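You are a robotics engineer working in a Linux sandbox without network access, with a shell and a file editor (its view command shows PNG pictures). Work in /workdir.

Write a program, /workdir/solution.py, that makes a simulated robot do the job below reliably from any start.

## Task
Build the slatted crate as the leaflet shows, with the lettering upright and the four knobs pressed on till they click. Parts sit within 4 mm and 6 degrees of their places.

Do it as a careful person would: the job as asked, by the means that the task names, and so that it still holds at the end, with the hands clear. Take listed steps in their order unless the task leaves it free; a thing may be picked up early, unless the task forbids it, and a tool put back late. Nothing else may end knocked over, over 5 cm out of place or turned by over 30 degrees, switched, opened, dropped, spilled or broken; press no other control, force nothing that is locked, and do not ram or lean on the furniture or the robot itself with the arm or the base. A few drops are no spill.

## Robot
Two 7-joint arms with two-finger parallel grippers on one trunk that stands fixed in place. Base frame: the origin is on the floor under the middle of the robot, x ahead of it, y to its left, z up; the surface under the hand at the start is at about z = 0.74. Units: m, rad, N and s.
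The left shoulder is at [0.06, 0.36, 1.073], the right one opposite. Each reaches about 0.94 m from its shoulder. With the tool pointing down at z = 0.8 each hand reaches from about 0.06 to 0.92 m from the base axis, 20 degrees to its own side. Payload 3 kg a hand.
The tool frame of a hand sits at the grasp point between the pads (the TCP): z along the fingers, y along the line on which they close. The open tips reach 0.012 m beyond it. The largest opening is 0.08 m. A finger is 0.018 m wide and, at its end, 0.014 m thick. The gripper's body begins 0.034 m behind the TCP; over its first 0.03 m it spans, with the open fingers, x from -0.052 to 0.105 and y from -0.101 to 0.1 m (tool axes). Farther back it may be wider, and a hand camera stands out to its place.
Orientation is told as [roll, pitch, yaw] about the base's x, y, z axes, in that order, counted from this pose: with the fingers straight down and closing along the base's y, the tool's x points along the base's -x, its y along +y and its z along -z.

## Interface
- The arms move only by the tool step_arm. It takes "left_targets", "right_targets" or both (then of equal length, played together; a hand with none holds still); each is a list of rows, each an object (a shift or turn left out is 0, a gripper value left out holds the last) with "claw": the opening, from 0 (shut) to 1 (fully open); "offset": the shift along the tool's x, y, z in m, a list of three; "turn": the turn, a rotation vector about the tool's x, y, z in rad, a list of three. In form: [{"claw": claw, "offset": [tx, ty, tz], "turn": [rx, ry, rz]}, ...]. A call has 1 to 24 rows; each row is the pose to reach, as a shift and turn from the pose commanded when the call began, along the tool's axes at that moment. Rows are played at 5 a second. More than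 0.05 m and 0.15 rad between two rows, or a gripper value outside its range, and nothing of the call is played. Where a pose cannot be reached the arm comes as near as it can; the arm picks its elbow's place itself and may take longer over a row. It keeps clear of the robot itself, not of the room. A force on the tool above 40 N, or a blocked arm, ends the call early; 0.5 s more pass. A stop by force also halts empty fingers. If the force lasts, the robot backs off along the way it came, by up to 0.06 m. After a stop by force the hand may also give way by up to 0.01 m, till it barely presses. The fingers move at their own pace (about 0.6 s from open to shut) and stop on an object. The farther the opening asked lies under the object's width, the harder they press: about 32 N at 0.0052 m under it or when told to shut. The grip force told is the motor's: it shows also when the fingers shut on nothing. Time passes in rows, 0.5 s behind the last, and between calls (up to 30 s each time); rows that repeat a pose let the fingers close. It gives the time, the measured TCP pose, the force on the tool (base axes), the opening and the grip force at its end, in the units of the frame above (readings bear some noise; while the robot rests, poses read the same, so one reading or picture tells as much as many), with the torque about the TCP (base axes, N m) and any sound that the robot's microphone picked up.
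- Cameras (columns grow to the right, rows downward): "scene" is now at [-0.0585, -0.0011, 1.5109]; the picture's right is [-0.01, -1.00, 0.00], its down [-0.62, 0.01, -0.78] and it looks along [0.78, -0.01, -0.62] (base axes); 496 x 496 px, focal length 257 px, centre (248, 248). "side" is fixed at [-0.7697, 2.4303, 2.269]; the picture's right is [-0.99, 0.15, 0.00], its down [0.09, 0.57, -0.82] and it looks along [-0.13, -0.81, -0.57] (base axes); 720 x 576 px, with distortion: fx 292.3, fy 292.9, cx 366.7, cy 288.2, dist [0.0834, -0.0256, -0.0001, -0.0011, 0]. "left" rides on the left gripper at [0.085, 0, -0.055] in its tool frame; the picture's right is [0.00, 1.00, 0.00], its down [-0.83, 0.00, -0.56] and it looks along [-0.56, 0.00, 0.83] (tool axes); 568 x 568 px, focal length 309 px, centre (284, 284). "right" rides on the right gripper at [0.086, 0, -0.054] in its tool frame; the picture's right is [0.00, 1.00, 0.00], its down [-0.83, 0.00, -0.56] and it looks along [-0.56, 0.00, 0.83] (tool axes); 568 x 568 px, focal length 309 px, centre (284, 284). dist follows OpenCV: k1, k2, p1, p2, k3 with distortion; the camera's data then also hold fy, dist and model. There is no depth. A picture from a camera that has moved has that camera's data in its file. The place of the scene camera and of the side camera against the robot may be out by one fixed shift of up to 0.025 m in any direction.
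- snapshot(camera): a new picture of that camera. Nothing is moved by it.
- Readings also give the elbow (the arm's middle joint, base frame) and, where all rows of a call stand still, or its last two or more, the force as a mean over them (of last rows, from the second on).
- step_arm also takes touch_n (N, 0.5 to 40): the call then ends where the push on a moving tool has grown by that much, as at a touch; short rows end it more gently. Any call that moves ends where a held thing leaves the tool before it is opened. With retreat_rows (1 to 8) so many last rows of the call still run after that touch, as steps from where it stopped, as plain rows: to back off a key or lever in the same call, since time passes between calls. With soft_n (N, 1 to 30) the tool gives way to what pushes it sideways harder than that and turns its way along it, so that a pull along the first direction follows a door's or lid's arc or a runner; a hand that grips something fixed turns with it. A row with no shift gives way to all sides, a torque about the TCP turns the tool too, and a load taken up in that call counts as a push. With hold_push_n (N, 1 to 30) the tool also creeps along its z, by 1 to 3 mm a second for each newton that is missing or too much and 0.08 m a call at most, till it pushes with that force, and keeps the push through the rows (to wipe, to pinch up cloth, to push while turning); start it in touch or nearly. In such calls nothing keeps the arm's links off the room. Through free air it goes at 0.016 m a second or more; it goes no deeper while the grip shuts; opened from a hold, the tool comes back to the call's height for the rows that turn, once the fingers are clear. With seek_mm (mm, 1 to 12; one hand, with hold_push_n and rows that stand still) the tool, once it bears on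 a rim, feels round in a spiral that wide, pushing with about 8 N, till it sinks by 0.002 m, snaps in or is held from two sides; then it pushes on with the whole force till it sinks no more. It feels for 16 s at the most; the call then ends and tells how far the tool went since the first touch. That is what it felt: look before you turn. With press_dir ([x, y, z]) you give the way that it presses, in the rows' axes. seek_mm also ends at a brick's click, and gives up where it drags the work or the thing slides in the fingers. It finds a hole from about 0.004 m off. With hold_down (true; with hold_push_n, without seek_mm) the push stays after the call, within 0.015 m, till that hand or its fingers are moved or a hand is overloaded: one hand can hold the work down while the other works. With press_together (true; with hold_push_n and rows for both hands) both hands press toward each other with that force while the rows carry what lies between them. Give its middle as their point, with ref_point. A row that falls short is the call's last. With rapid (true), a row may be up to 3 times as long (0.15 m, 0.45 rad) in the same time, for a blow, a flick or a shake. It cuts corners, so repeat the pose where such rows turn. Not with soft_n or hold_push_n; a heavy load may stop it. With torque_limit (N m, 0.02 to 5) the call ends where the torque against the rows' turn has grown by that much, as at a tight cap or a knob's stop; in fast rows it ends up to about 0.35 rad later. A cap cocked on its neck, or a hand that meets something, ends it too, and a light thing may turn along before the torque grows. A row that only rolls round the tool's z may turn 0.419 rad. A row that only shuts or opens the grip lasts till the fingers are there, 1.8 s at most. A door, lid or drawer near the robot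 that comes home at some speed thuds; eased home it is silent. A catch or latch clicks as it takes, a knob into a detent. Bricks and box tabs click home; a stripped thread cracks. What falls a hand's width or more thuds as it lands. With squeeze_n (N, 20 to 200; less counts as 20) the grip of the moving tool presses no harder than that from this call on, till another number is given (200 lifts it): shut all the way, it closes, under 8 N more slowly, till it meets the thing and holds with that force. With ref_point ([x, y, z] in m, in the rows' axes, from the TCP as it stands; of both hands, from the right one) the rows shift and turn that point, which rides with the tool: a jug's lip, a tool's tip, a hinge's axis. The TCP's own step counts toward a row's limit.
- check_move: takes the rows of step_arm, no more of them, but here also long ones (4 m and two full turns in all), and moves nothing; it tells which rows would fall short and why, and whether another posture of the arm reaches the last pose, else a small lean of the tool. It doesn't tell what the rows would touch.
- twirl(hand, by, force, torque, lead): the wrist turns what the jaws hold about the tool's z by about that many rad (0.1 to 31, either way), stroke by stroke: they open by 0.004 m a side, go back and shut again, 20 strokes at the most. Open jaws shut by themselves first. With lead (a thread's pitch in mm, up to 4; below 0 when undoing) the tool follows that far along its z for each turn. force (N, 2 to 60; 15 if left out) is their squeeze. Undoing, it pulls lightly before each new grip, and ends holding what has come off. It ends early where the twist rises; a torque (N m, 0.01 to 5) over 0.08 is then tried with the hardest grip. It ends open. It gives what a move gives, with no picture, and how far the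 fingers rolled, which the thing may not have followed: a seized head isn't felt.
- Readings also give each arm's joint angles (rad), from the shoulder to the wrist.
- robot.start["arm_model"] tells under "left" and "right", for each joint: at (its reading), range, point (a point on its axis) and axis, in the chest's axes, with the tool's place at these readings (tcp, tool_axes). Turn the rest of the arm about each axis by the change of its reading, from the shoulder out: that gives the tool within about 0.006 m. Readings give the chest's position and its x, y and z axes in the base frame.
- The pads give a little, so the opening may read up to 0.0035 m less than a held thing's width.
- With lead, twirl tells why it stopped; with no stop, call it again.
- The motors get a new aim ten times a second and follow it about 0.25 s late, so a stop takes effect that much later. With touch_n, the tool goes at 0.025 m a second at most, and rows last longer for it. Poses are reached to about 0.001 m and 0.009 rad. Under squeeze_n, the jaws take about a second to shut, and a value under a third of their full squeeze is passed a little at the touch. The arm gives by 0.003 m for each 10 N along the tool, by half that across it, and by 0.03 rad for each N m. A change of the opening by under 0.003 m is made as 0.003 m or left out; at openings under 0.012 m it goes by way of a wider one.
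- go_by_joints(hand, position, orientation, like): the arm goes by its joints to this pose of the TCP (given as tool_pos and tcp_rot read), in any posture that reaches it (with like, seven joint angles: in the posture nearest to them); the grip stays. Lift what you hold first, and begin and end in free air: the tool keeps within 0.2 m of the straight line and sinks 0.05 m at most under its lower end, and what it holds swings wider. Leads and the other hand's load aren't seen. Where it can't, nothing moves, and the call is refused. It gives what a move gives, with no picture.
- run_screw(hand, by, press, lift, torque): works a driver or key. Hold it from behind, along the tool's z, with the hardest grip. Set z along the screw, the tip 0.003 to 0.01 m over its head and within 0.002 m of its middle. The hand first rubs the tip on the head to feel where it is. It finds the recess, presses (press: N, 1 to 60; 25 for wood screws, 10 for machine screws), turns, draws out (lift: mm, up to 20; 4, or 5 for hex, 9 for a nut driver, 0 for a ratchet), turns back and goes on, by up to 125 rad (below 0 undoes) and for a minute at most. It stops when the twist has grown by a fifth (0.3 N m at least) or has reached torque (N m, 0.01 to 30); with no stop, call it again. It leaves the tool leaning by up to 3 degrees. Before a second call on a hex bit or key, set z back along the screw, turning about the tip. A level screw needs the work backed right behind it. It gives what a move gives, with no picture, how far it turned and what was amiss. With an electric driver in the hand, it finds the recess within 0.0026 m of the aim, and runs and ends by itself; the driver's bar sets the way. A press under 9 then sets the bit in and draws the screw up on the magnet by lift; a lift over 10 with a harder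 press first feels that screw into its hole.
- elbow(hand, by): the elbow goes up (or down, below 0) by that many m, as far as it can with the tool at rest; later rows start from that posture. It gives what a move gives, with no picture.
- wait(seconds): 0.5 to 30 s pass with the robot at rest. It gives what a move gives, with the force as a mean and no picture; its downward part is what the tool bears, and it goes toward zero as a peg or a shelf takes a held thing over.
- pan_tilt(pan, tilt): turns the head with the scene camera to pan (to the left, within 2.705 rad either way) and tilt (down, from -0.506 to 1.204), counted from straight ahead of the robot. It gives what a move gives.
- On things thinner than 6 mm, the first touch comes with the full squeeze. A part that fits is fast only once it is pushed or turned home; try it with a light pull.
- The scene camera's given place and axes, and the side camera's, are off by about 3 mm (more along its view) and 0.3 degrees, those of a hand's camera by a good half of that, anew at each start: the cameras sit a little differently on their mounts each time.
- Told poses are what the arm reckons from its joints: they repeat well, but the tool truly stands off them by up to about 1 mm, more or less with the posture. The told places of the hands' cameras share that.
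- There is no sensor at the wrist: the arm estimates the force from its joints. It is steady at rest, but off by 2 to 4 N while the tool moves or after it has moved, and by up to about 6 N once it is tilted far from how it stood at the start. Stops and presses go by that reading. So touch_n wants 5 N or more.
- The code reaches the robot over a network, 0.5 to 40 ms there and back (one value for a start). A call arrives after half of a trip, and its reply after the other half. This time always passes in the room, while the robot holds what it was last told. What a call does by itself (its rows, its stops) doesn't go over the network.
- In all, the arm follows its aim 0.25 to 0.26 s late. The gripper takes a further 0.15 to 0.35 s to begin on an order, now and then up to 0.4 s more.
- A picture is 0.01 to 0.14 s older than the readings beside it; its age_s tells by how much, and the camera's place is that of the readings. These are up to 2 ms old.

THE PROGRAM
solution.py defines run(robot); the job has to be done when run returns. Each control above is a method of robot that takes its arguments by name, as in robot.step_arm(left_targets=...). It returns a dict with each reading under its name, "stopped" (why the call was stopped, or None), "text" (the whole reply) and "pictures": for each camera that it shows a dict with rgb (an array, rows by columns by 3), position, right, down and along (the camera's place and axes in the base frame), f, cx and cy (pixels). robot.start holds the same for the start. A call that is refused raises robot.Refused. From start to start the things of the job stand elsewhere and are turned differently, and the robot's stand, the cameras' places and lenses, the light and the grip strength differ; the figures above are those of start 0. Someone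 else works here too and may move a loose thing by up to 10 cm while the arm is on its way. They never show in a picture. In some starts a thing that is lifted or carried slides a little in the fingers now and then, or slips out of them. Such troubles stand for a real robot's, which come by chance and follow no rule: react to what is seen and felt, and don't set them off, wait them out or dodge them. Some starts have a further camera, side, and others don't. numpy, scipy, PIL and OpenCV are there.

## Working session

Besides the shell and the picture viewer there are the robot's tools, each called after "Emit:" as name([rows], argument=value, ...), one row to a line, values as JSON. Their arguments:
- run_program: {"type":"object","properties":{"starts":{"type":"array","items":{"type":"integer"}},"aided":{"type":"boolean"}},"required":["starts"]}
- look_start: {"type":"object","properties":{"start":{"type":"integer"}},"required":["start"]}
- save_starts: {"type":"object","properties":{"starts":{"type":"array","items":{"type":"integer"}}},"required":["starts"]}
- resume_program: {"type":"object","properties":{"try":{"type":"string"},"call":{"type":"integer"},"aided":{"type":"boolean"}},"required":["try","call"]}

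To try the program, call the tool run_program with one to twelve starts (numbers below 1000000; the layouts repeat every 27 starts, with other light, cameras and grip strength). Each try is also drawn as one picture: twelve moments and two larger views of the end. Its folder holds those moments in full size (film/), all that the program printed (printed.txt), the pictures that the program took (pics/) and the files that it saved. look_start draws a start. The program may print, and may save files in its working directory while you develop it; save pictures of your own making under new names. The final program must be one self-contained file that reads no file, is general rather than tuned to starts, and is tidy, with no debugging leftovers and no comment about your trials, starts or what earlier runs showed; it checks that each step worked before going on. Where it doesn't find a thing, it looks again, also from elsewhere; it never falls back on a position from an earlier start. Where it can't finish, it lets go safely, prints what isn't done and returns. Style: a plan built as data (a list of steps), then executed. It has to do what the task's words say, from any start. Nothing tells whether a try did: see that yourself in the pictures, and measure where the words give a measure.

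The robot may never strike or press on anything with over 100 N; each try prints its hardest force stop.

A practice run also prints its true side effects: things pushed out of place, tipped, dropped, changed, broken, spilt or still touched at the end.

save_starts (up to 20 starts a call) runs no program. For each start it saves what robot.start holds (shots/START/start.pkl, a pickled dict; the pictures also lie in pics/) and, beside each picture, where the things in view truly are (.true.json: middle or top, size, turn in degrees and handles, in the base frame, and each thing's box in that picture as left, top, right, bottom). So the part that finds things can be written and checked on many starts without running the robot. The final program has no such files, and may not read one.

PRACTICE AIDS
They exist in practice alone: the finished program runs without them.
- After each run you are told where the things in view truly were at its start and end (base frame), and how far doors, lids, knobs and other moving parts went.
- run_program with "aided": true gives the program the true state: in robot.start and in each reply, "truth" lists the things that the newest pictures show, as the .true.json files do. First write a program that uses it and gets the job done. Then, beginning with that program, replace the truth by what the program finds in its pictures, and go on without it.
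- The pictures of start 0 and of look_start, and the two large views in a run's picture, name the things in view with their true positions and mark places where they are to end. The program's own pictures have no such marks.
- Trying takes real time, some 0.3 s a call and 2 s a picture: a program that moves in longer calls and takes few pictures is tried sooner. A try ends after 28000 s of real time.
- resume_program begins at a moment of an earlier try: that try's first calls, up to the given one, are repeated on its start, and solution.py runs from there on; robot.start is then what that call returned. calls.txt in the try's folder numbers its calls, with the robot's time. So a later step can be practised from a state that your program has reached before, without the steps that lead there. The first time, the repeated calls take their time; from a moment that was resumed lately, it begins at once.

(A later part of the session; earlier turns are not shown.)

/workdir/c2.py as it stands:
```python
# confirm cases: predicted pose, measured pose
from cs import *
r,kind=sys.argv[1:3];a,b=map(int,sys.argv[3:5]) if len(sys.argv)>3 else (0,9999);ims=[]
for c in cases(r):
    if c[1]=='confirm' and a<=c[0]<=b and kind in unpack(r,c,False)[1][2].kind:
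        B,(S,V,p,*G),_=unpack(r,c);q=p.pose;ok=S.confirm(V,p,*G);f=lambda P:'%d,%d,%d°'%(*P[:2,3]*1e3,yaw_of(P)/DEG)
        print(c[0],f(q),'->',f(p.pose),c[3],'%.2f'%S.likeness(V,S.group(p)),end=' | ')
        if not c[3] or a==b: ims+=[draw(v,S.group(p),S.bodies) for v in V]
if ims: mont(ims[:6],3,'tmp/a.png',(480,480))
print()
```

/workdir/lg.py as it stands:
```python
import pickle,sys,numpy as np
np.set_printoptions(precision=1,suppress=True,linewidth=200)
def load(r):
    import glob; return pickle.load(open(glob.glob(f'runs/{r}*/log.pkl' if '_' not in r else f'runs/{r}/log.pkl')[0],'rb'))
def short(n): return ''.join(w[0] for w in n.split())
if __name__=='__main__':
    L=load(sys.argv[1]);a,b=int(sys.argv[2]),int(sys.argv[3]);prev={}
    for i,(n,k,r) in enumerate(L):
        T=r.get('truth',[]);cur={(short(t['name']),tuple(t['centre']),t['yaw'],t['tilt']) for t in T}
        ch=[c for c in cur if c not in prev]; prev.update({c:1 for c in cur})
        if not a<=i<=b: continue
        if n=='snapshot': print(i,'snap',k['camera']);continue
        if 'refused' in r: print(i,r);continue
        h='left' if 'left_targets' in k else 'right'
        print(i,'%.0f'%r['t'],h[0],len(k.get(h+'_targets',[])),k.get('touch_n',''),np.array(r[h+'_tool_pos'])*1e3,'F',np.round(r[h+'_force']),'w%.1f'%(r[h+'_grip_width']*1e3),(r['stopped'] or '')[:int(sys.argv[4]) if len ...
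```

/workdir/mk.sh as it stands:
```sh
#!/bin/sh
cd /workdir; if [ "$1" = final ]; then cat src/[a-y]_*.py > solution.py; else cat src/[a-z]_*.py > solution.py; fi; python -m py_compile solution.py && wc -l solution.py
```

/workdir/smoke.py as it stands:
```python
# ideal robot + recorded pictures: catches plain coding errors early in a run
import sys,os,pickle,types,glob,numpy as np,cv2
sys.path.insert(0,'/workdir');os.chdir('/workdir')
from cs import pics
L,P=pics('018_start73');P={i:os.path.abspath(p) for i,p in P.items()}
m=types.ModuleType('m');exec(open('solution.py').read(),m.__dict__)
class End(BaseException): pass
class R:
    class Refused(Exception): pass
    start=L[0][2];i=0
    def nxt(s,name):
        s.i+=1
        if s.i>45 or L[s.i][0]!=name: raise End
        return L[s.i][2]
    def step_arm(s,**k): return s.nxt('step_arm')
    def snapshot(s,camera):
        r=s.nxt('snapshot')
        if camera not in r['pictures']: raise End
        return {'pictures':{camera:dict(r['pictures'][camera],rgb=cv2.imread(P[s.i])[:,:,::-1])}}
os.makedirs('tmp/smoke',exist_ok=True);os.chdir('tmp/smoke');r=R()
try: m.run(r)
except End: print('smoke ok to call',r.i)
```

```bash
cd /workdir && python lg.py 025_start91 18 45 30 | grep -v snap; python c2.py 91 'post rack' 18 45; python c3.py 90 90 600
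```

```text
19 65 r 13  [ 837.8 -307.8  890.7] F [-1. -1.  2.] w43.9 
21 66 r 3  [ 837.8 -306.7  869.9] F [-0.  0.  0.] w43.9 
22 68 r 6 7 [ 837.7 -307.5  847.8] F [0. 0. 2.] w43.9 
23 70 r 3  [ 837.7 -307.4  847.9] F [0. 0. 2.] w25.4 
24 75 r 24 20 [ 791.1 -371.1  847.8] F [-0.  2.  3.] w25.4 
25 79 r 17 20 [ 761.4 -412.6  848. ] F [-0.  3.  3.] w25.4 
26 80 r 3  [ 761.9 -412.8  847.1] F [-1. -0. -1.] w43.6 
27 81 r 3  [ 761.5 -413.1  900.5] F [-0.  1.  1.] w43.6 
28 83 r 5  [ 762.2 -412.7  930.8] F [-1.  0. -0.] w79.5 
30 84 l 2  [ 659.8  500.3 1020.1] F [-0. -0.  0.] w79.9 
31 85 r 2  [ 762.2 -412.7  930.7] F [-1. -0. -0.] w79.5 
32 90 r 15  [ 806.1 -458.6  890.4] F [-0.  1. -1.] w43.6 
34 91 r 3  [ 805.2 -460.2  870.3] F [-0. -0.  1.] w43.6 
35 93 r 6 7 [ 805.3 -460.   846.7] F [-0.  1. -0.] w43.6 
36 94 r 3  [ 805.2 -459.9  846.8] F [-0.  1. -0.] w25.4 
37 96 r 6  [ 805.2 -459.9  874.6] F [ 0. -1.  0.] w25.4 
38 102 r 24  [ 753.8 -130.4  881.5] F [0. 1. 1.] w25.4 
39 102 r 1  [ 753.2 -130.6  879.2] F [-0.  0.  1.] w25.4 
40 106 l 16  [753.   60.6 950.9] F [-2. -2. -2.] w79.9 
43 110 r 2  [ 753.9 -130.5  873.7] F [-0.  0.  2.] w25.4 
44 112 r 9 7 [ 753.8 -130.8  846.6] F [-2.  1.  6.] w25.4 
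45 114 r 3  [ 753.8 -130.8  846.6] F [-0.  1.  2.] w43.6 
20 839,-340,92° -> 839,-339,92° True 0.92 | 29 779,-439,123° -> 784,-434,131° True 0.80 | 33 784,-434,131° -> 783,-435,131° True 0.47 | 
| 91:P3 r^ >f r^ 115:rpushk(913,-232,750)+13-7 128:rpushk(927,-240,750)+4-15! 144:conf k(931,-255,750)=0.00 158:track=0.94 158:rpushk(933,-257,749)+4-39 168:rpushk(938,-299,750)-74+60 | 181:P4 >f | 192:LPS1 l^ >f | 210:LPS2 l^ >f | 228:SPS1 l^ >f | 256:SPS2 l^ >f | 275:LGS1 l^ >f | 292:LGS2 l^ >f | 309:SGS1 l^ >f | 327:SGS2 l^ >f | 346:B1 r^b(621,-393,746) >f | 363:B2 r^b(717,-226,746) >f | 380:K1 l^k(698,547,750) >f | 398:K2 r^k(598,-252,750) >f | 414:K3 r^k(528,-194,750) >f | 431:K4 r^k(862,-238,750) >f 448:finish 
```

View /workdir/tmp/a.png

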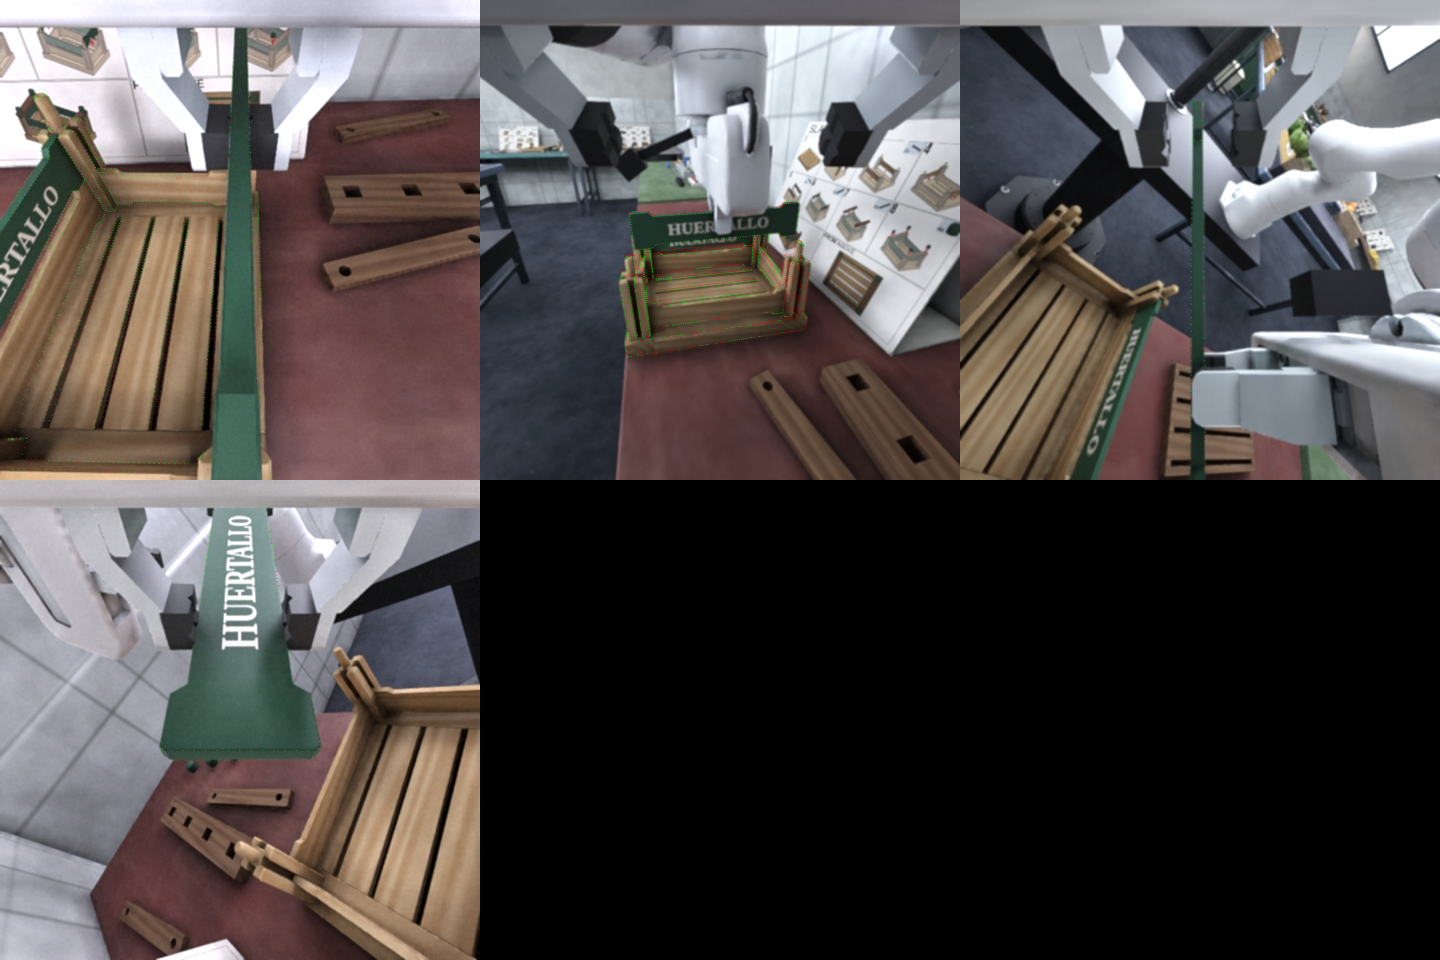

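```bash
cd /workdir && python c3.py 91 0 600; python c2.py 91 'post rack' 18 600; grep -n "def rack_spot" -B14 -A32 src/e_planning.py
```

```text
| 18:P1 | 31:P1 r^ >f | 62:P2 r^ >f | 79:P3 r^ >f | 97:P4 r^ >f | 126:LPS1 l^ >f | 144:LPS2 l^ >f | 162:SPS1 l^ >f | 191:SPS2 l^ >f | 210:LGS1 l^ >f | 227:LGS2 l^ >f | 244:SGS1 l^ >f | 261:SGS2 l^ >f | 288:B1 r^b(604,-310,746) 295:>f! 309:track=0.89 | 309:B1 r^b(640,-515,745) >f | 325:B2 r^b(650,-212,745) >f | 343:K1 r^k(664,-260,750) >f | 359:K2 r^k(684,-328,750) >f | 376:K3 r^k(912,-394,750) >f | 393:K4 393:rpushk(911,-282,750)+0-31 407:rpushk(912,-304,750)+0-15 418:rpushk(912,-310,750)+0-15 r^k(912,-315,750) >f 444:finish 
20 839,-340,92° -> 839,-339,92° True 0.92 | 29 779,-439,123° -> 784,-434,131° True 0.80 | 33 784,-434,131° -> 783,-435,131° True 0.47 | 65 783,-435,131° -> 783,-435,131° True 0.42 | 83 783,-435,131° -> 783,-435,131° True 0.71 | 101 783,-435,131° -> 783,-435,131° True 0.79 | 110 815,-372,116° -> 812,-372,118° True 0.82 | 112 812,-372,118° -> 812,-372,118° True 0.82 | 
369-    return cheapest(ways)
370-
371-
372-def towing_path(thing, part, goal):
373-    """Poses of a part by which the thing is slid to the goal; a post is turned farther by its play in the hole."""
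374-    lever, move = (part.world - thing.pose)[:3, 3], (goal @ part.pose - part.world)[:3, 3]
375-    trailing = np.cross(lever, move)[2] / (norm(lever[:2]) ** 2 + norm(thing.shape.high[:2]) ** 2 / 3)
376-    play = (part.kind == 'post') * (2 if thing.kind == 'floor' else 8) * DEG
377-    extra = np.clip(2 * (wrap(yaw_of(goal) - yaw_of(thing.pose)) - trailing), -play, play)
378-    shares = np.linspace(0, 1, int(thing.apart(thing.pose, goal) / (5 * MM)) + 2)
379-    stages = [(0, 0.5), *((share, 1) for share in shares), (1, 1), (1, 0.5), (1, 0)]
380-    return [between(thing.pose, goal, share) @ part.pose @ turn(z=extra * turned) for share, turned in stages]
381-
382-
383:def rack_spot(scene, arms, rack, home):
384-    """Where a rack should stand for its parts to be within reach; for its last part, near its home."""
385-    arm, parts = by_nearness(arms, rack)[0], scene.group(rack)[1:]
386-    relief = scene.relief(scene.group(rack))
387-    goals = np.vstack([[rack.pose], slides(home, 40 * MM, 8 * MM, 24, 8)])
388-    if len(parts) > 1:
389-        goals = np.vstack([goals, slides(rack.pose, 0.12, 0.02, 60, 15)])
390-    goals = slides_on_table(rack, goals, scene.table)
391-    work = effort(rack.pose, goals)
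392-    costs = 25 * work + 1.5 * (work > MM) + (straying(goals, home) > 0.9) * (2 if len(parts) > 1 else 12)
393-    options = [grasp for grasp in grasps(parts[0].kind)[::2] if grasp.cost <= FIRM]
394-    holds = np.array([grasp.pose for grasp in options])
395-
396-    def ease(poses):
397-        return arm.strain(poses[..., None, :, :] @ holds) + [grasp.cost for grasp in options]
398-
399-    def crowding(goal):
400-        total = 0
401-        for part in parts:
402-            plain = np.minimum(ease(goal @ part.pose), 30)
403-            roomy = (plain[j] for j in np.argsort(plain)[:24] if plain[j] < 30
404-                     and cramp(arm, goal @ part.pose @ holds[j], options[j].opening, relief) == 0)
405-            total += next(roomy, 30) - plain.min()
406-        return total + (0 if np.allclose(goal, rack.pose) or way_to_slide(scene, arms, rack, goal) else np.inf)
407-
408-    for part in scene.loose():
409-        if not any(ways_to_lift(arms, part, scene.relief([part, *parts]))):
410-            local = (part.skin[::9, :2] - goals[:, None, :2, 3]) @ goals[:, :2, :2]
411-            costs += 14 * ramp(-norm(np.maximum(np.abs(local) - rack.shape.high[:2], 0)).mean(1), -0.17, -0.03)
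412-    for part in parts:
413-        costs += np.minimum(ease(goals @ part.pose).min(1), 30)
414-    return best_slide(rack, goals, costs, relief, 9 * MM, crowding)
415-
```

```bash
cd /workdir && sh mk.sh && python smoke.py
```

```text
2436 solution.py
smoke ok to call 34
```

Emit:
run_program(starts=[110,86,89,92,95,97])

```text
start 110: the program ran to its end; ended at 920 s after 440 calls; force stops 0; side effects: none; picture: runs/026_start110/film.png
truly, at the start (base frame, m): slatted crate floor middle [0.716, 0.139, 0.752], turned -84.0 degrees; corner post middle [0.796, -0.116, 0.81], turned -90.0 degrees; corner post middle [0.796, -0.182, 0.81], turned -90.0 degrees; corner post middle [0.796, -0.248, 0.81], turned -90.0 degrees; corner post middle [0.796, -0.314, 0.81], turned -90.0 degrees; long plain slat middle [0.586, 0.419, 0.766], turned -85.0 degrees; long plain slat middle [0.623, 0.423, 0.766], turned -85.0 degrees; long green slat middle [0.661, 0.426, 0.766], turned -85.0 degrees; long green slat middle [0.699, 0.429, 0.766], turned -85.0 degrees; short plain slat middle [0.824, 0.449, 0.766], turned -102.0 degrees; short plain slat middle [0.861, 0.44, 0.766], turned -102.0 degrees; short green slat middle [0.898, 0.432, 0.766], turned -102.0 degrees; short green slat middle [0.935, 0.424, 0.766], turned -102.0 degrees; carrying bar middle [0.579, -0.266, 0.746], turned 46.0 degrees; carrying bar middle [0.714, -0.148, 0.746], turned -102.0 degrees; post knob middle [0.561, 0.05, 0.75], turned -112.0 degrees
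truly, at the end (base frame, m): slatted crate floor middle [0.654, 0.042, 0.752], turned -68.0 degrees; corner post middle [0.627, -0.085, 0.81], turned -68.0 degrees; corner post middle [0.545, 0.115, 0.81], turned -68.0 degrees; corner post middle [0.762, -0.03, 0.81], turned -68.0 degrees; corner post middle [0.68, 0.17, 0.81], turned -68.0 degrees; long plain slat middle [0.586, 0.015, 0.786], turned -68.0 degrees; long plain slat middle [0.722, 0.07, 0.786], turned -68.0 degrees; long green slat middle [0.587, 0.015, 0.83], turned -68.0 degrees; long green slat middle [0.722, 0.07, 0.83], turned -68.0 degrees; short plain slat middle [0.612, 0.142, 0.786], turned 22.0 degrees; short plain slat middle [0.695, -0.058, 0.786], turned -158.0 degrees; short green slat middle [0.695, -0.058, 0.83], turned -158.0 degrees; short green slat middle [0.613, 0.143, 0.83], turned -158.0 degrees; carrying bar middle [0.695, -0.058, 0.859], turned 22.0 degrees; carrying bar middle [0.612, 0.143, 0.859], turned 22.0 degrees; post knob middle [0.627, -0.085, 0.876], turned -90.0 degrees
The crate is built.

start 86: the program ran to its end; ended at 754 s after 375 calls; force stops 0; side effects: none; picture: runs/026_start86/film.png
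truly, at the start (base frame, m): slatted crate floor middle [0.705, 0.078, 0.752], turned -91.0 degrees; corner post middle [0.757, -0.181, 0.81], turned -96.0 degrees; corner post middle [0.75, -0.246, 0.81], turned -96.0 degrees; corner post middle [0.743, -0.312, 0.81], turned -96.0 degrees; corner post middle [0.736, -0.378, 0.81], turned -96.0 degrees; long plain slat middle [0.566, 0.339, 0.766], turned -93.0 degrees; long plain slat middle [0.604, 0.337, 0.766], turned -93.0 degrees; long green slat middle [0.642, 0.334, 0.766], turned -93.0 degrees; long green slat middle [0.68, 0.332, 0.766], turned -93.0 degrees; short plain slat middle [0.743, 0.388, 0.766], turned -91.0 degrees; short plain slat middle [0.781, 0.387, 0.766], turned -91.0 degrees; short green slat middle [0.819, 0.386, 0.766], turned -91.0 degrees; short green slat middle [0.857, 0.386, 0.766], turned -91.0 degrees; carrying bar middle [0.662, -0.273, 0.746], turned -89.0 degrees; carrying bar middle [0.617, -0.18, 0.746], turned 90.0 degrees; post knob middle [0.691, -0.089, 0.75], turned -88.0 degrees
truly, at the end (base frame, m): slatted crate floor middle [0.643, 0.002, 0.752], turned -68.0 degrees; corner post middle [0.616, -0.125, 0.81], turned -68.0 degrees; corner post middle [0.534, 0.075, 0.81], turned -68.0 degrees; corner post middle [0.751, -0.07, 0.81], turned -68.0 degrees; corner post middle [0.669, 0.13, 0.81], turned -68.0 degrees; long plain slat middle [0.575, -0.025, 0.786], turned -68.0 degrees; long plain slat middle [0.71, 0.03, 0.786], turned -67.0 degrees; long green slat middle [0.575, -0.025, 0.83], turned -68.0 degrees; long green slat middle [0.71, 0.03, 0.83], turned -67.0 degrees; short plain slat middle [0.684, -0.098, 0.786], turned -158.0 degrees; short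 plain slat middle [0.601, 0.102, 0.786], turned -158.0 degrees; short green slat middle [0.601, 0.102, 0.83], turned -158.0 degrees; short green slat middle [0.684, -0.097, 0.83], turned -158.0 degrees; carrying bar middle [0.684, -0.098, 0.859], turned -158.0 degrees; carrying bar middle [0.601, 0.102, 0.859], turned 22.0 degrees; post knob middle [0.616, -0.125, 0.876], turned -96.0 degrees
The crate is built.

start 89: the program ran to its end; ended at 731 s after 364 calls; force stops 0; side effects: none; picture: runs/026_start89/film.png
truly, at the start (base frame, m): slatted crate floor middle [0.687, 0.037, 0.752], turned -96.0 degrees; corner post middle [0.765, -0.14, 0.81], turned -92.0 degrees; corner post middle [0.763, -0.206, 0.81], turned -92.0 degrees; corner post middle [0.761, -0.272, 0.81], turned -92.0 degrees; corner post middle [0.759, -0.338, 0.81], turned -92.0 degrees; long plain slat middle [0.578, 0.387, 0.766], turned -78.0 degrees; long plain slat middle [0.616, 0.394, 0.766], turned -78.0 degrees; long green slat middle [0.653, 0.402, 0.766], turned -78.0 degrees; long green slat middle [0.69, 0.41, 0.766], turned -78.0 degrees; short plain slat middle [0.765, 0.355, 0.766], turned -93.0 degrees; short plain slat middle [0.802, 0.353, 0.766], turned -93.0 degrees; short green slat middle [0.84, 0.35, 0.766], turned -93.0 degrees; short green slat middle [0.878, 0.348, 0.766], turned -93.0 degrees; carrying bar middle [0.657, -0.267, 0.746], turned -90.0 degrees; carrying bar middle [0.601, -0.308, 0.746], turned 96.0 degrees; post knob middle [0.549, -0.26, 0.75], turned 107.0 degrees
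truly, at the end (base frame, m): slatted crate floor middle [0.617, -0.009, 0.752], turned -91.0 degrees; corner post middle [0.688, -0.118, 0.81], turned -91.0 degrees; corner post middle [0.542, -0.116, 0.81], turned -91.0 degrees; corner post middle [0.546, 0.101, 0.81], turned -91.0 degrees; corner post middle [0.692, 0.098, 0.81], turned -91.0 degrees; long plain slat middle [0.544, -0.007, 0.786], turned -91.0 degrees; long plain slat middle [0.69, -0.009, 0.786], turned -91.0 degrees; long green slat middle [0.544, -0.007, 0.83], turned -91.0 degrees; long green slat middle [0.69, -0.009, 0.83], turned -91.0 degrees; short plain slat middle [0.615, -0.117, 0.786], turned -1.0 degrees; short plain slat middle [0.619, 0.099, 0.786], turned -1.0 degrees; short green slat middle [0.616, -0.117, 0.83], turned -1.0 degrees; short green slat middle [0.62, 0.099, 0.83], turned -1.0 degrees; carrying bar middle [0.616, -0.117, 0.859], turned 179.0 degrees; carrying bar middle [0.619, 0.1, 0.859], turned -1.0 degrees; post knob middle [0.546, 0.101, 0.876], turned 166.0 degrees
The crate is built.

start 92: the program ran to its end; ended at 732 s after 352 calls; force stops 0; side effects: none; picture: runs/026_start92/film.png
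truly, at the start (base frame, m): slatted crate floor middle [0.702, 0.06, 0.752], turned -97.0 degrees; corner post middle [0.796, -0.166, 0.81], turned -90.0 degrees; corner post middle [0.796, -0.232, 0.81], turned -90.0 degrees; corner post middle [0.796, -0.298, 0.81], turned -90.0 degrees; corner post middle [0.796, -0.364, 0.81], turned -90.0 degrees; long plain slat middle [0.566, 0.361, 0.766], turned -86.0 degrees; long plain slat middle [0.604, 0.363, 0.766], turned -86.0 degrees; long green slat middle [0.642, 0.365, 0.766], turned -86.0 degrees; long green slat middle [0.68, 0.368, 0.766], turned -86.0 degrees; short plain slat middle [0.782, 0.355, 0.766], turned -74.0 degrees; short plain slat middle [0.819, 0.365, 0.766], turned -74.0 degrees; short green slat middle [0.855, 0.376, 0.766], turned -74.0 degrees; short green slat middle [0.892, 0.386, 0.766], turned -74.0 degrees; carrying bar middle [0.686, -0.22, 0.746], turned 48.0 degrees; carrying bar middle [0.672, -0.442, 0.746], turned -179.0 degrees; post knob middle [0.653, -0.328, 0.75], turned -109.0 degrees
truly, at the end (base frame, m): slatted crate floor middle [0.643, 0.003, 0.752], turned -69.0 degrees; corner post middle [0.672, 0.13, 0.81], turned 21.0 degrees; corner post middle [0.751, -0.071, 0.81], turned -68.0 degrees; corner post middle [0.536, 0.077, 0.81], turned -69.0 degrees; corner post middle [0.614, -0.124, 0.81], turned 21.0 degrees; long plain slat middle [0.575, -0.023, 0.786], turned -69.0 degrees; long plain slat middle [0.712, 0.029, 0.786], turned -68.0 degrees; long green slat middle [0.575, -0.023, 0.83], turned -69.0 degrees; long green slat middle [0.712, 0.029, 0.83], turned -69.0 degrees; short plain slat middle [0.604, 0.104, 0.786], turned -159.0 degrees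; short plain slat middle [0.683, -0.097, 0.786], turned -159.0 degrees; short green slat middle [0.683, -0.097, 0.83], turned -158.0 degrees; short green slat middle [0.605, 0.104, 0.83], turned -159.0 degrees; carrying bar middle [0.604, 0.104, 0.859], turned 22.0 degrees; carrying bar middle [0.682, -0.097, 0.859], turned -159.0 degrees; post knob middle [0.536, 0.077, 0.876], turned -58.0 degrees
The crate is built.

start 95: the program ran to its end; ended at 834 s after 404 calls; force stops 0; side effects: none; picture: runs/026_start95/film.png
truly, at the start (base frame, m): slatted crate floor middle [0.765, 0.03, 0.752], turned -90.0 degrees; corner post middle [0.837, -0.264, 0.81], turned -90.0 degrees; corner post middle [0.837, -0.33, 0.81], turned -90.0 degrees; corner post middle [0.837, -0.396, 0.81], turned -90.0 degrees; corner post middle [0.838, -0.462, 0.81], turned -90.0 degrees; long plain slat middle [0.606, 0.305, 0.766], turned -83.0 degrees; long plain slat middle [0.644, 0.309, 0.766], turned -83.0 degrees; long green slat middle [0.682, 0.314, 0.766], turned -83.0 degrees; long green slat middle [0.72, 0.318, 0.766], turned -83.0 degrees; short plain slat middle [0.832, 0.337, 0.766], turned -83.0 degrees; short plain slat middle [0.87, 0.342, 0.766], turned -83.0 degrees; short green slat middle [0.907, 0.346, 0.766], turned -83.0 degrees; short green slat middle [0.945, 0.351, 0.766], turned -83.0 degrees; carrying bar middle [0.671, -0.322, 0.746], turned 91.0 degrees; carrying bar middle [0.597, -0.389, 0.746], turned -88.0 degrees; post knob middle [0.629, -0.137, 0.75], turned -145.0 degrees
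truly, at the end (base frame, m): slatted crate floor middle [0.666, -0.005, 0.752], turned -90.0 degrees; corner post middle [0.738, 0.103, 0.81], turned -90.0 degrees; corner post middle [0.594, -0.114, 0.81], turned -90.0 degrees; corner post middle [0.74, -0.113, 0.81], turned -89.0 degrees; corner post middle [0.592, 0.102, 0.81], turned 1.0 degrees; long plain slat middle [0.739, -0.005, 0.786], turned -90.0 degrees; long plain slat middle [0.593, -0.006, 0.786], turned -90.0 degrees; long green slat middle [0.593, -0.007, 0.83], turned -90.0 degrees; long green slat middle [0.739, -0.004, 0.83], turned -90.0 degrees; short plain slat middle [0.666, -0.113, 0.786], turned -179.0 degrees; short plain slat middle [0.666, 0.103, 0.786], turned 1.0 degrees; short green slat middle [0.667, -0.113, 0.83], turned 1.0 degrees; short green slat middle [0.666, 0.102, 0.83], turned 1.0 degrees; carrying bar middle [0.666, -0.113, 0.859], turned 0.0 degrees; carrying bar middle [0.664, 0.102, 0.859], turned -179.0 degrees; post knob middle [0.74, -0.113, 0.876], turned 126.0 degrees
The crate is built.

start 97: the program ran to its end; ended at 713 s after 351 calls; force stops 0; side effects: none; picture: runs/026_start97/film.png
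truly, at the start (base frame, m): slatted crate floor middle [0.678, 0.027, 0.752], turned -8.0 degrees; corner post middle [0.796, -0.216, 0.81], turned -90.0 degrees; corner post middle [0.796, -0.282, 0.81], turned -90.0 degrees; corner post middle [0.796, -0.348, 0.81], turned -90.0 degrees; corner post middle [0.796, -0.414, 0.81], turned -90.0 degrees; long plain slat middle [0.585, 0.325, 0.766], turned -84.0 degrees; long plain slat middle [0.623, 0.329, 0.766], turned -84.0 degrees; long green slat middle [0.661, 0.333, 0.766], turned -84.0 degrees; long green slat middle [0.699, 0.337, 0.766], turned -84.0 degrees; short plain slat middle [0.799, 0.306, 0.766], turned -75.0 degrees; short plain slat middle [0.835, 0.316, 0.766], turned -75.0 degrees; short green slat middle [0.872, 0.325, 0.766], turned -75.0 degrees; short green slat middle [0.909, 0.335, 0.766], turned -75.0 degrees; carrying bar middle [0.665, -0.423, 0.746], turned 70.0 degrees; carrying bar middle [0.616, -0.187, 0.746], turned 172.0 degrees; post knob middle [0.59, -0.124, 0.75], turned -169.0 degrees
truly, at the end (base frame, m): slatted crate floor middle [0.64, 0.007, 0.752], turned 0.0 degrees; corner post middle [0.748, 0.08, 0.81], turned -90.0 degrees; corner post middle [0.532, 0.08, 0.81], turned -90.0 degrees; corner post middle [0.748, -0.066, 0.81], turned -90.0 degrees; corner post middle [0.532, -0.066, 0.81], turned 0.0 degrees; long plain slat middle [0.64, 0.08, 0.786], turned 0.0 degrees; long plain slat middle [0.641, -0.066, 0.786], turned 0.0 degrees; long green slat middle [0.641, -0.066, 0.83], turned 0.0 degrees; long green slat middle [0.64, 0.08, 0.83], turned 0.0 degrees; short plain slat middle [0.748, 0.007, 0.786], turned -90.0 degrees; short plain slat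 middle [0.532, 0.007, 0.786], turned -90.0 degrees; short green slat middle [0.532, 0.007, 0.83], turned -90.0 degrees; short green slat middle [0.748, 0.006, 0.83], turned -90.0 degrees; carrying bar middle [0.533, 0.006, 0.859], turned 90.0 degrees; carrying bar middle [0.748, 0.006, 0.859], turned -90.0 degrees; post knob middle [0.532, -0.066, 0.876], turned 160.0 degrees
The crate is built.
```

Emit:
run_program(starts=[98,102,107,100,111,112,114,115])

```text
start 98: the program ran to its end; ended at 749 s after 351 calls; force stops 0; side effects: none; picture: runs/027_start98/film.png
truly, at the start (base frame, m): slatted crate floor middle [0.716, 0.03, 0.752], turned -86.0 degrees; corner post middle [0.795, -0.157, 0.81], turned -92.0 degrees; corner post middle [0.793, -0.222, 0.81], turned -92.0 degrees; corner post middle [0.79, -0.288, 0.81], turned -92.0 degrees; corner post middle [0.788, -0.354, 0.81], turned -92.0 degrees; long plain slat middle [0.564, 0.349, 0.766], turned -92.0 degrees; long plain slat middle [0.602, 0.348, 0.766], turned -92.0 degrees; long green slat middle [0.64, 0.347, 0.766], turned -92.0 degrees; long green slat middle [0.678, 0.346, 0.766], turned -92.0 degrees; short plain slat middle [0.746, 0.411, 0.766], turned -88.0 degrees; short plain slat middle [0.784, 0.412, 0.766], turned -88.0 degrees; short green slat middle [0.822, 0.414, 0.766], turned -88.0 degrees; short green slat middle [0.86, 0.415, 0.766], turned -88.0 degrees; carrying bar middle [0.597, -0.223, 0.746], turned -105.0 degrees; carrying bar middle [0.7, -0.247, 0.746], turned -74.0 degrees; post knob middle [0.683, -0.385, 0.75], turned 147.0 degrees
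truly, at the end (base frame, m): slatted crate floor middle [0.66, 0.04, 0.752], turned -73.0 degrees; corner post middle [0.697, 0.165, 0.81], turned -72.0 degrees; corner post middle [0.623, -0.085, 0.81], turned -73.0 degrees; corner post middle [0.558, 0.121, 0.81], turned -72.0 degrees; corner post middle [0.762, -0.041, 0.81], turned -73.0 degrees; long plain slat middle [0.73, 0.061, 0.786], turned -73.0 degrees; long plain slat middle [0.591, 0.018, 0.786], turned -73.0 degrees; long green slat middle [0.591, 0.018, 0.83], turned -72.0 degrees; long green slat middle [0.73, 0.062, 0.83], turned -72.0 degrees; short plain slat middle [0.693, -0.063, 0.786], turned 18.0 degrees; short plain slat middle [0.628, 0.143, 0.786], turned 18.0 degrees; short green slat middle [0.693, -0.063, 0.83], turned -163.0 degrees; short green slat middle [0.627, 0.142, 0.83], turned 17.0 degrees; carrying bar middle [0.692, -0.063, 0.859], turned -162.0 degrees; carrying bar middle [0.627, 0.144, 0.859], turned -163.0 degrees; post knob middle [0.623, -0.085, 0.876], turned 163.0 degrees
The crate is built.

start 102: the program ran to its end; ended at 852 s after 392 calls; force stops 0; side effects: none; picture: runs/027_start102/film.png
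truly, at the start (base frame, m): slatted crate floor middle [0.665, 0.068, 0.752], turned 174.0 degrees; corner post middle [0.785, -0.161, 0.81], turned -90.0 degrees; corner post middle [0.785, -0.227, 0.81], turned -90.0 degrees; corner post middle [0.785, -0.293, 0.81], turned -90.0 degrees; corner post middle [0.786, -0.359, 0.81], turned -90.0 degrees; long plain slat middle [0.571, 0.394, 0.766], turned -91.0 degrees; long plain slat middle [0.609, 0.394, 0.766], turned -91.0 degrees; long green slat middle [0.647, 0.393, 0.766], turned -91.0 degrees; long green slat middle [0.685, 0.392, 0.766], turned -91.0 degrees; short plain slat middle [0.766, 0.406, 0.766], turned -108.0 degrees; short plain slat middle [0.802, 0.395, 0.766], turned -108.0 degrees; short green slat middle [0.838, 0.383, 0.766], turned -108.0 degrees; short green slat middle [0.875, 0.372, 0.766], turned -108.0 degrees; carrying bar middle [0.653, -0.248, 0.746], turned 80.0 degrees; carrying bar middle [0.718, -0.257, 0.746], turned -95.0 degrees; post knob middle [0.551, -0.283, 0.75], turned 34.0 degrees
truly, at the end (base frame, m): slatted crate floor middle [0.636, 0.02, 0.752], turned -178.0 degrees; corner post middle [0.742, 0.096, 0.81], turned -88.0 degrees; corner post middle [0.526, 0.09, 0.81], turned -89.0 degrees; corner post middle [0.746, -0.05, 0.81], turned -88.0 degrees; corner post middle [0.53, -0.056, 0.81], turned 1.0 degrees; long plain slat middle [0.639, -0.053, 0.786], turned 2.0 degrees; long plain slat middle [0.634, 0.093, 0.786], turned 2.0 degrees; long green slat middle [0.639, -0.054, 0.83], turned 2.0 degrees; long green slat middle [0.634, 0.093, 0.83], turned 2.0 degrees; short plain slat middle [0.528, 0.017, 0.786], turned -88.0 degrees; short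 plain slat middle [0.744, 0.023, 0.786], turned -88.0 degrees; short green slat middle [0.528, 0.017, 0.83], turned -88.0 degrees; short green slat middle [0.744, 0.022, 0.83], turned 92.0 degrees; carrying bar middle [0.528, 0.017, 0.859], turned 91.0 degrees; carrying bar middle [0.744, 0.023, 0.859], turned -89.0 degrees; post knob middle [0.526, 0.09, 0.876], turned 34.0 degrees
fit long green slat 1: the long green slat slipped out of the fingers
fit bar 1: the bar slipped out of the fingers
The crate is built.

start 107: the program ran to its end; ended at 869 s after 408 calls; force stops 0; side effects: none; picture: runs/027_start107/film.png
truly, at the start (base frame, m): slatted crate floor middle [0.731, -0.021, 0.752], turned -89.0 degrees; corner post middle [0.796, -0.216, 0.81], turned -90.0 degrees; corner post middle [0.796, -0.282, 0.81], turned -90.0 degrees; corner post middle [0.796, -0.348, 0.81], turned -90.0 degrees; corner post middle [0.796, -0.414, 0.81], turned -90.0 degrees; long plain slat middle [0.561, 0.249, 0.766], turned -83.0 degrees; long plain slat middle [0.598, 0.254, 0.766], turned -83.0 degrees; long green slat middle [0.636, 0.258, 0.766], turned -83.0 degrees; long green slat middle [0.674, 0.263, 0.766], turned -83.0 degrees; short plain slat middle [0.774, 0.331, 0.766], turned -74.0 degrees; short plain slat middle [0.811, 0.342, 0.766], turned -74.0 degrees; short green slat middle [0.847, 0.352, 0.766], turned -74.0 degrees; short green slat middle [0.884, 0.363, 0.766], turned -74.0 degrees; carrying bar middle [0.687, -0.28, 0.746], turned 119.0 degrees; carrying bar middle [0.573, -0.146, 0.746], turned 109.0 degrees; post knob middle [0.6, -0.446, 0.75], turned 141.0 degrees
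truly, at the end (base frame, m): slatted crate floor middle [0.642, -0.039, 0.752], turned -89.0 degrees; corner post middle [0.714, 0.071, 0.81], turned 1.0 degrees; corner post middle [0.571, -0.148, 0.81], turned -89.0 degrees; corner post middle [0.717, -0.145, 0.81], turned -89.0 degrees; corner post middle [0.568, 0.068, 0.81], turned 2.0 degrees; long plain slat middle [0.716, -0.037, 0.786], turned -89.0 degrees; long plain slat middle [0.57, -0.04, 0.786], turned -89.0 degrees; long green slat middle [0.57, -0.04, 0.83], turned -89.0 degrees; long green slat middle [0.716, -0.037, 0.83], turned -89.0 degrees; short plain slat middle [0.645, -0.146, 0.786], turned -179.0 degrees; short plain slat middle [0.64, 0.07, 0.786], turned 1.0 degrees; short green slat middle [0.645, -0.147, 0.83], turned 1.0 degrees; short green slat middle [0.641, 0.069, 0.83], turned 1.0 degrees; carrying bar middle [0.644, -0.147, 0.859], turned 1.0 degrees; carrying bar middle [0.64, 0.069, 0.859], turned -179.0 degrees; post knob middle [0.571, -0.148, 0.876], turned 172.0 degrees
fit long plain slat 2: the long plain slat slipped out of the fingers
fit long green slat 2: the long green slat slipped out of the fingers
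The crate is built.

start 100: the program ran to its end; ended at 916 s after 422 calls; force stops 0; side effects: none; picture: runs/027_start100/film.png
truly, at the start (base frame, m): slatted crate floor middle [0.711, 0.117, 0.752], turned -86.0 degrees; corner post middle [0.795, -0.102, 0.81], turned -91.0 degrees; corner post middle [0.794, -0.168, 0.81], turned -91.0 degrees; corner post middle [0.793, -0.234, 0.81], turned -91.0 degrees; corner post middle [0.792, -0.3, 0.81], turned -91.0 degrees; long plain slat middle [0.579, 0.381, 0.766], turned -85.0 degrees; long plain slat middle [0.617, 0.384, 0.766], turned -85.0 degrees; long green slat middle [0.655, 0.388, 0.766], turned -85.0 degrees; long green slat middle [0.693, 0.391, 0.766], turned -85.0 degrees; short plain slat middle [0.81, 0.436, 0.766], turned -102.0 degrees; short plain slat middle [0.847, 0.428, 0.766], turned -102.0 degrees; short green slat middle [0.885, 0.42, 0.766], turned -102.0 degrees; short green slat middle [0.922, 0.413, 0.766], turned -102.0 degrees; carrying bar middle [0.617, -0.323, 0.746], turned 86.0 degrees; carrying bar middle [0.893, -0.23, 0.746], turned -66.0 degrees; post knob middle [0.618, -0.172, 0.75], turned 147.0 degrees
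truly, at the end (base frame, m): slatted crate floor middle [0.64, 0.061, 0.752], turned -71.0 degrees; corner post middle [0.607, -0.065, 0.81], turned -71.0 degrees; corner post middle [0.536, 0.139, 0.81], turned -71.0 degrees; corner post middle [0.745, -0.017, 0.81], turned -70.0 degrees; corner post middle [0.674, 0.187, 0.81], turned -71.0 degrees; long plain slat middle [0.571, 0.037, 0.786], turned -71.0 degrees; long plain slat middle [0.709, 0.085, 0.786], turned -71.0 degrees; long green slat middle [0.572, 0.036, 0.83], turned -71.0 degrees; long green slat middle [0.71, 0.085, 0.83], turned -71.0 degrees; short plain slat middle [0.605, 0.163, 0.786], turned 19.0 degrees; short plain slat middle [0.676, -0.041, 0.786], turned -161.0 degrees; short green slat middle [0.606, 0.163, 0.83], turned -161.0 degrees; short green slat middle [0.677, -0.041, 0.83], turned -161.0 degrees; carrying bar middle [0.676, -0.041, 0.859], turned 19.0 degrees; carrying bar middle [0.605, 0.163, 0.859], turned -161.0 degrees; post knob middle [0.745, -0.017, 0.876], turned 136.0 degrees
The crate is built.

start 111: the program ran to its end; ended at 764 s after 376 calls; force stops 0; side effects: none; picture: runs/027_start111/film.png
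truly, at the start (base frame, m): slatted crate floor middle [0.673, 0.097, 0.752], turned -178.0 degrees; corner post middle [0.797, -0.11, 0.81], turned -91.0 degrees; corner post middle [0.796, -0.176, 0.81], turned -91.0 degrees; corner post middle [0.795, -0.242, 0.81], turned -91.0 degrees; corner post middle [0.794, -0.308, 0.81], turned -91.0 degrees; long plain slat middle [0.583, 0.426, 0.766], turned -84.0 degrees; long plain slat middle [0.621, 0.43, 0.766], turned -84.0 degrees; long green slat middle [0.659, 0.434, 0.766], turned -84.0 degrees; long green slat middle [0.696, 0.438, 0.766], turned -84.0 degrees; short plain slat middle [0.832, 0.427, 0.766], turned -83.0 degrees; short plain slat middle [0.869, 0.432, 0.766], turned -83.0 degrees; short green slat middle [0.907, 0.436, 0.766], turned -83.0 degrees; short green slat middle [0.945, 0.441, 0.766], turned -83.0 degrees; carrying bar middle [0.653, -0.189, 0.746], turned -101.0 degrees; carrying bar middle [0.719, -0.211, 0.746], turned -92.0 degrees; post knob middle [0.857, -0.216, 0.75], turned 45.0 degrees
truly, at the end (base frame, m): slatted crate floor middle [0.635, 0.019, 0.752], turned -179.0 degrees; corner post middle [0.741, 0.095, 0.81], turned -89.0 degrees; corner post middle [0.529, -0.056, 0.81], turned -89.0 degrees; corner post middle [0.525, 0.09, 0.81], turned -89.0 degrees; corner post middle [0.745, -0.051, 0.81], turned -89.0 degrees; long plain slat middle [0.638, -0.054, 0.786], turned 1.0 degrees; long plain slat middle [0.634, 0.093, 0.786], turned 2.0 degrees; long green slat middle [0.637, -0.054, 0.83], turned 1.0 degrees; long green slat middle [0.634, 0.092, 0.83], turned 2.0 degrees; short plain slat middle [0.743, 0.023, 0.786], turned -88.0 degrees; short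 plain slat middle [0.527, 0.017, 0.786], turned -88.0 degrees; short green slat middle [0.743, 0.022, 0.83], turned -89.0 degrees; short green slat middle [0.527, 0.017, 0.83], turned -89.0 degrees; carrying bar middle [0.528, 0.016, 0.859], turned -88.0 degrees; carrying bar middle [0.743, 0.023, 0.859], turned -88.0 degrees; post knob middle [0.741, 0.095, 0.876], turned 106.0 degrees
The crate is built.

start 112: the program ran to its end; ended at 961 s after 444 calls; force stops 1, the hardest at 40 N; side effects: none; picture: runs/027_start112/film.png
truly, at the start (base frame, m): slatted crate floor middle [0.722, 0.088, 0.752], turned -87.0 degrees; corner post middle [0.796, -0.166, 0.81], turned -90.0 degrees; corner post middle [0.796, -0.232, 0.81], turned -90.0 degrees; corner post middle [0.796, -0.298, 0.81], turned -90.0 degrees; corner post middle [0.796, -0.364, 0.81], turned -90.0 degrees; long plain slat middle [0.582, 0.38, 0.766], turned -88.0 degrees; long plain slat middle [0.62, 0.381, 0.766], turned -88.0 degrees; long green slat middle [0.658, 0.382, 0.766], turned -88.0 degrees; long green slat middle [0.696, 0.384, 0.766], turned -88.0 degrees; short plain slat middle [0.802, 0.361, 0.766], turned -88.0 degrees; short plain slat middle [0.84, 0.363, 0.766], turned -88.0 degrees; short green slat middle [0.878, 0.364, 0.766], turned -88.0 degrees; short green slat middle [0.916, 0.365, 0.766], turned -88.0 degrees; carrying bar middle [0.616, -0.434, 0.746], turned -43.0 degrees; carrying bar middle [0.627, -0.233, 0.746], turned 33.0 degrees; post knob middle [0.63, -0.134, 0.75], turned 74.0 degrees
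truly, at the end (base frame, m): slatted crate floor middle [0.654, 0.05, 0.752], turned -72.0 degrees; corner post middle [0.69, 0.175, 0.81], turned -72.0 degrees; corner post middle [0.617, -0.075, 0.81], turned -72.0 degrees; corner post middle [0.551, 0.131, 0.81], turned -72.0 degrees; corner post middle [0.756, -0.031, 0.81], turned 18.0 degrees; long plain slat middle [0.584, 0.027, 0.786], turned -72.0 degrees; long plain slat middle [0.723, 0.072, 0.786], turned 108.0 degrees; long green slat middle [0.585, 0.028, 0.83], turned -72.0 degrees; long green slat middle [0.724, 0.071, 0.83], turned -72.0 degrees; short plain slat middle [0.621, 0.153, 0.786], turned 18.0 degrees; short plain slat middle [0.687, -0.053, 0.786], turned -162.0 degrees; short green slat middle [0.687, -0.053, 0.83], turned -162.0 degrees; short green slat middle [0.621, 0.152, 0.83], turned -163.0 degrees; carrying bar middle [0.62, 0.152, 0.859], turned 18.0 degrees; carrying bar middle [0.687, -0.053, 0.859], turned 18.0 degrees; post knob middle [0.756, -0.031, 0.876], turned 59.0 degrees
fit long green slat 2: the long green slat slipped out of the fingers
fit short green slat 2: the short green slat slipped out of the fingers
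fit knob 4: the knob slipped out of the fingers
The crate is built.

start 114: the program ran to its end; ended at 843 s after 400 calls; force stops 0; side effects: none; picture: runs/027_start114/film.png
truly, at the start (base frame, m): slatted crate floor middle [0.661, 0.058, 0.752], turned -40.0 degrees; corner post middle [0.783, -0.141, 0.81], turned -109.0 degrees; corner post middle [0.761, -0.203, 0.81], turned -109.0 degrees; corner post middle [0.74, -0.266, 0.81], turned -109.0 degrees; corner post middle [0.719, -0.328, 0.81], turned -109.0 degrees; long plain slat middle [0.565, 0.376, 0.766], turned -76.0 degrees; long plain slat middle [0.602, 0.385, 0.766], turned -76.0 degrees; long green slat middle [0.639, 0.394, 0.766], turned -76.0 degrees; long green slat middle [0.676, 0.403, 0.766], turned -76.0 degrees; short plain slat middle [0.781, 0.378, 0.766], turned -77.0 degrees; short plain slat middle [0.818, 0.386, 0.766], turned -77.0 degrees; short green slat middle [0.855, 0.395, 0.766], turned -77.0 degrees; short green slat middle [0.892, 0.403, 0.766], turned -77.0 degrees; carrying bar middle [0.901, -0.385, 0.746], turned -68.0 degrees; carrying bar middle [0.633, -0.404, 0.746], turned 81.0 degrees; post knob middle [0.643, -0.275, 0.75], turned -82.0 degrees
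truly, at the end (base frame, m): slatted crate floor middle [0.648, 0.04, 0.752], turned -68.0 degrees; corner post middle [0.621, -0.088, 0.81], turned -158.0 degrees; corner post middle [0.54, 0.113, 0.81], turned -69.0 degrees; corner post middle [0.756, -0.033, 0.81], turned -68.0 degrees; corner post middle [0.675, 0.167, 0.81], turned -67.0 degrees; long plain slat middle [0.58, 0.013, 0.786], turned -68.0 degrees; long plain slat middle [0.716, 0.068, 0.786], turned -68.0 degrees; long green slat middle [0.58, 0.013, 0.83], turned -68.0 degrees; long green slat middle [0.716, 0.067, 0.83], turned -68.0 degrees; short plain slat middle [0.608, 0.14, 0.786], turned 22.0 degrees; short plain slat middle [0.689, -0.061, 0.786], turned -158.0 degrees; short green slat middle [0.688, -0.061, 0.83], turned -158.0 degrees; short green slat middle [0.607, 0.139, 0.83], turned 22.0 degrees; carrying bar middle [0.608, 0.139, 0.859], turned -158.0 degrees; carrying bar middle [0.688, -0.06, 0.859], turned 22.0 degrees; post knob middle [0.54, 0.113, 0.876], turned -61.0 degrees
The crate is built.

start 115: the program ran to its end; ended at 800 s after 391 calls; force stops 0; side effects: none; picture: runs/027_start115/film.png
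truly, at the start (base frame, m): slatted crate floor middle [0.71, 0.017, 0.752], turned -92.0 degrees; corner post middle [0.774, -0.215, 0.81], turned -88.0 degrees; corner post middle [0.777, -0.281, 0.81], turned -88.0 degrees; corner post middle [0.78, -0.347, 0.81], turned -88.0 degrees; corner post middle [0.782, -0.413, 0.81], turned -88.0 degrees; long plain slat middle [0.561, 0.353, 0.766], turned -96.0 degrees; long plain slat middle [0.599, 0.349, 0.766], turned -96.0 degrees; long green slat middle [0.637, 0.345, 0.766], turned -96.0 degrees; long green slat middle [0.674, 0.341, 0.766], turned -96.0 degrees; short plain slat middle [0.821, 0.352, 0.766], turned -70.0 degrees; short plain slat middle [0.857, 0.365, 0.766], turned -70.0 degrees; short green slat middle [0.892, 0.378, 0.766], turned -70.0 degrees; short green slat middle [0.928, 0.392, 0.766], turned -70.0 degrees; carrying bar middle [0.561, -0.411, 0.746], turned 96.0 degrees; carrying bar middle [0.676, -0.225, 0.746], turned -93.0 degrees; post knob middle [0.578, -0.184, 0.75], turned -35.0 degrees
truly, at the end (base frame, m): slatted crate floor middle [0.621, -0.019, 0.752], turned -91.0 degrees; corner post middle [0.547, -0.126, 0.81], turned -91.0 degrees; corner post middle [0.693, -0.128, 0.81], turned -91.0 degrees; corner post middle [0.551, 0.091, 0.81], turned -91.0 degrees; corner post middle [0.697, 0.088, 0.81], turned -1.0 degrees; long plain slat middle [0.549, -0.018, 0.786], turned -91.0 degrees; long plain slat middle [0.695, -0.02, 0.786], turned -91.0 degrees; long green slat middle [0.549, -0.017, 0.83], turned -91.0 degrees; long green slat middle [0.694, -0.02, 0.83], turned -91.0 degrees; short plain slat middle [0.62, -0.127, 0.786], turned -1.0 degrees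; short plain slat middle [0.623, 0.089, 0.786], turned -1.0 degrees; short green slat middle [0.624, 0.089, 0.83], turned -1.0 degrees; short green slat middle [0.62, -0.127, 0.83], turned -1.0 degrees; carrying bar middle [0.624, 0.089, 0.859], turned -1.0 degrees; carrying bar middle [0.619, -0.126, 0.859], turned 179.0 degrees; post knob middle [0.697, 0.088, 0.876], turned -65.0 degrees
The crate is built.
```

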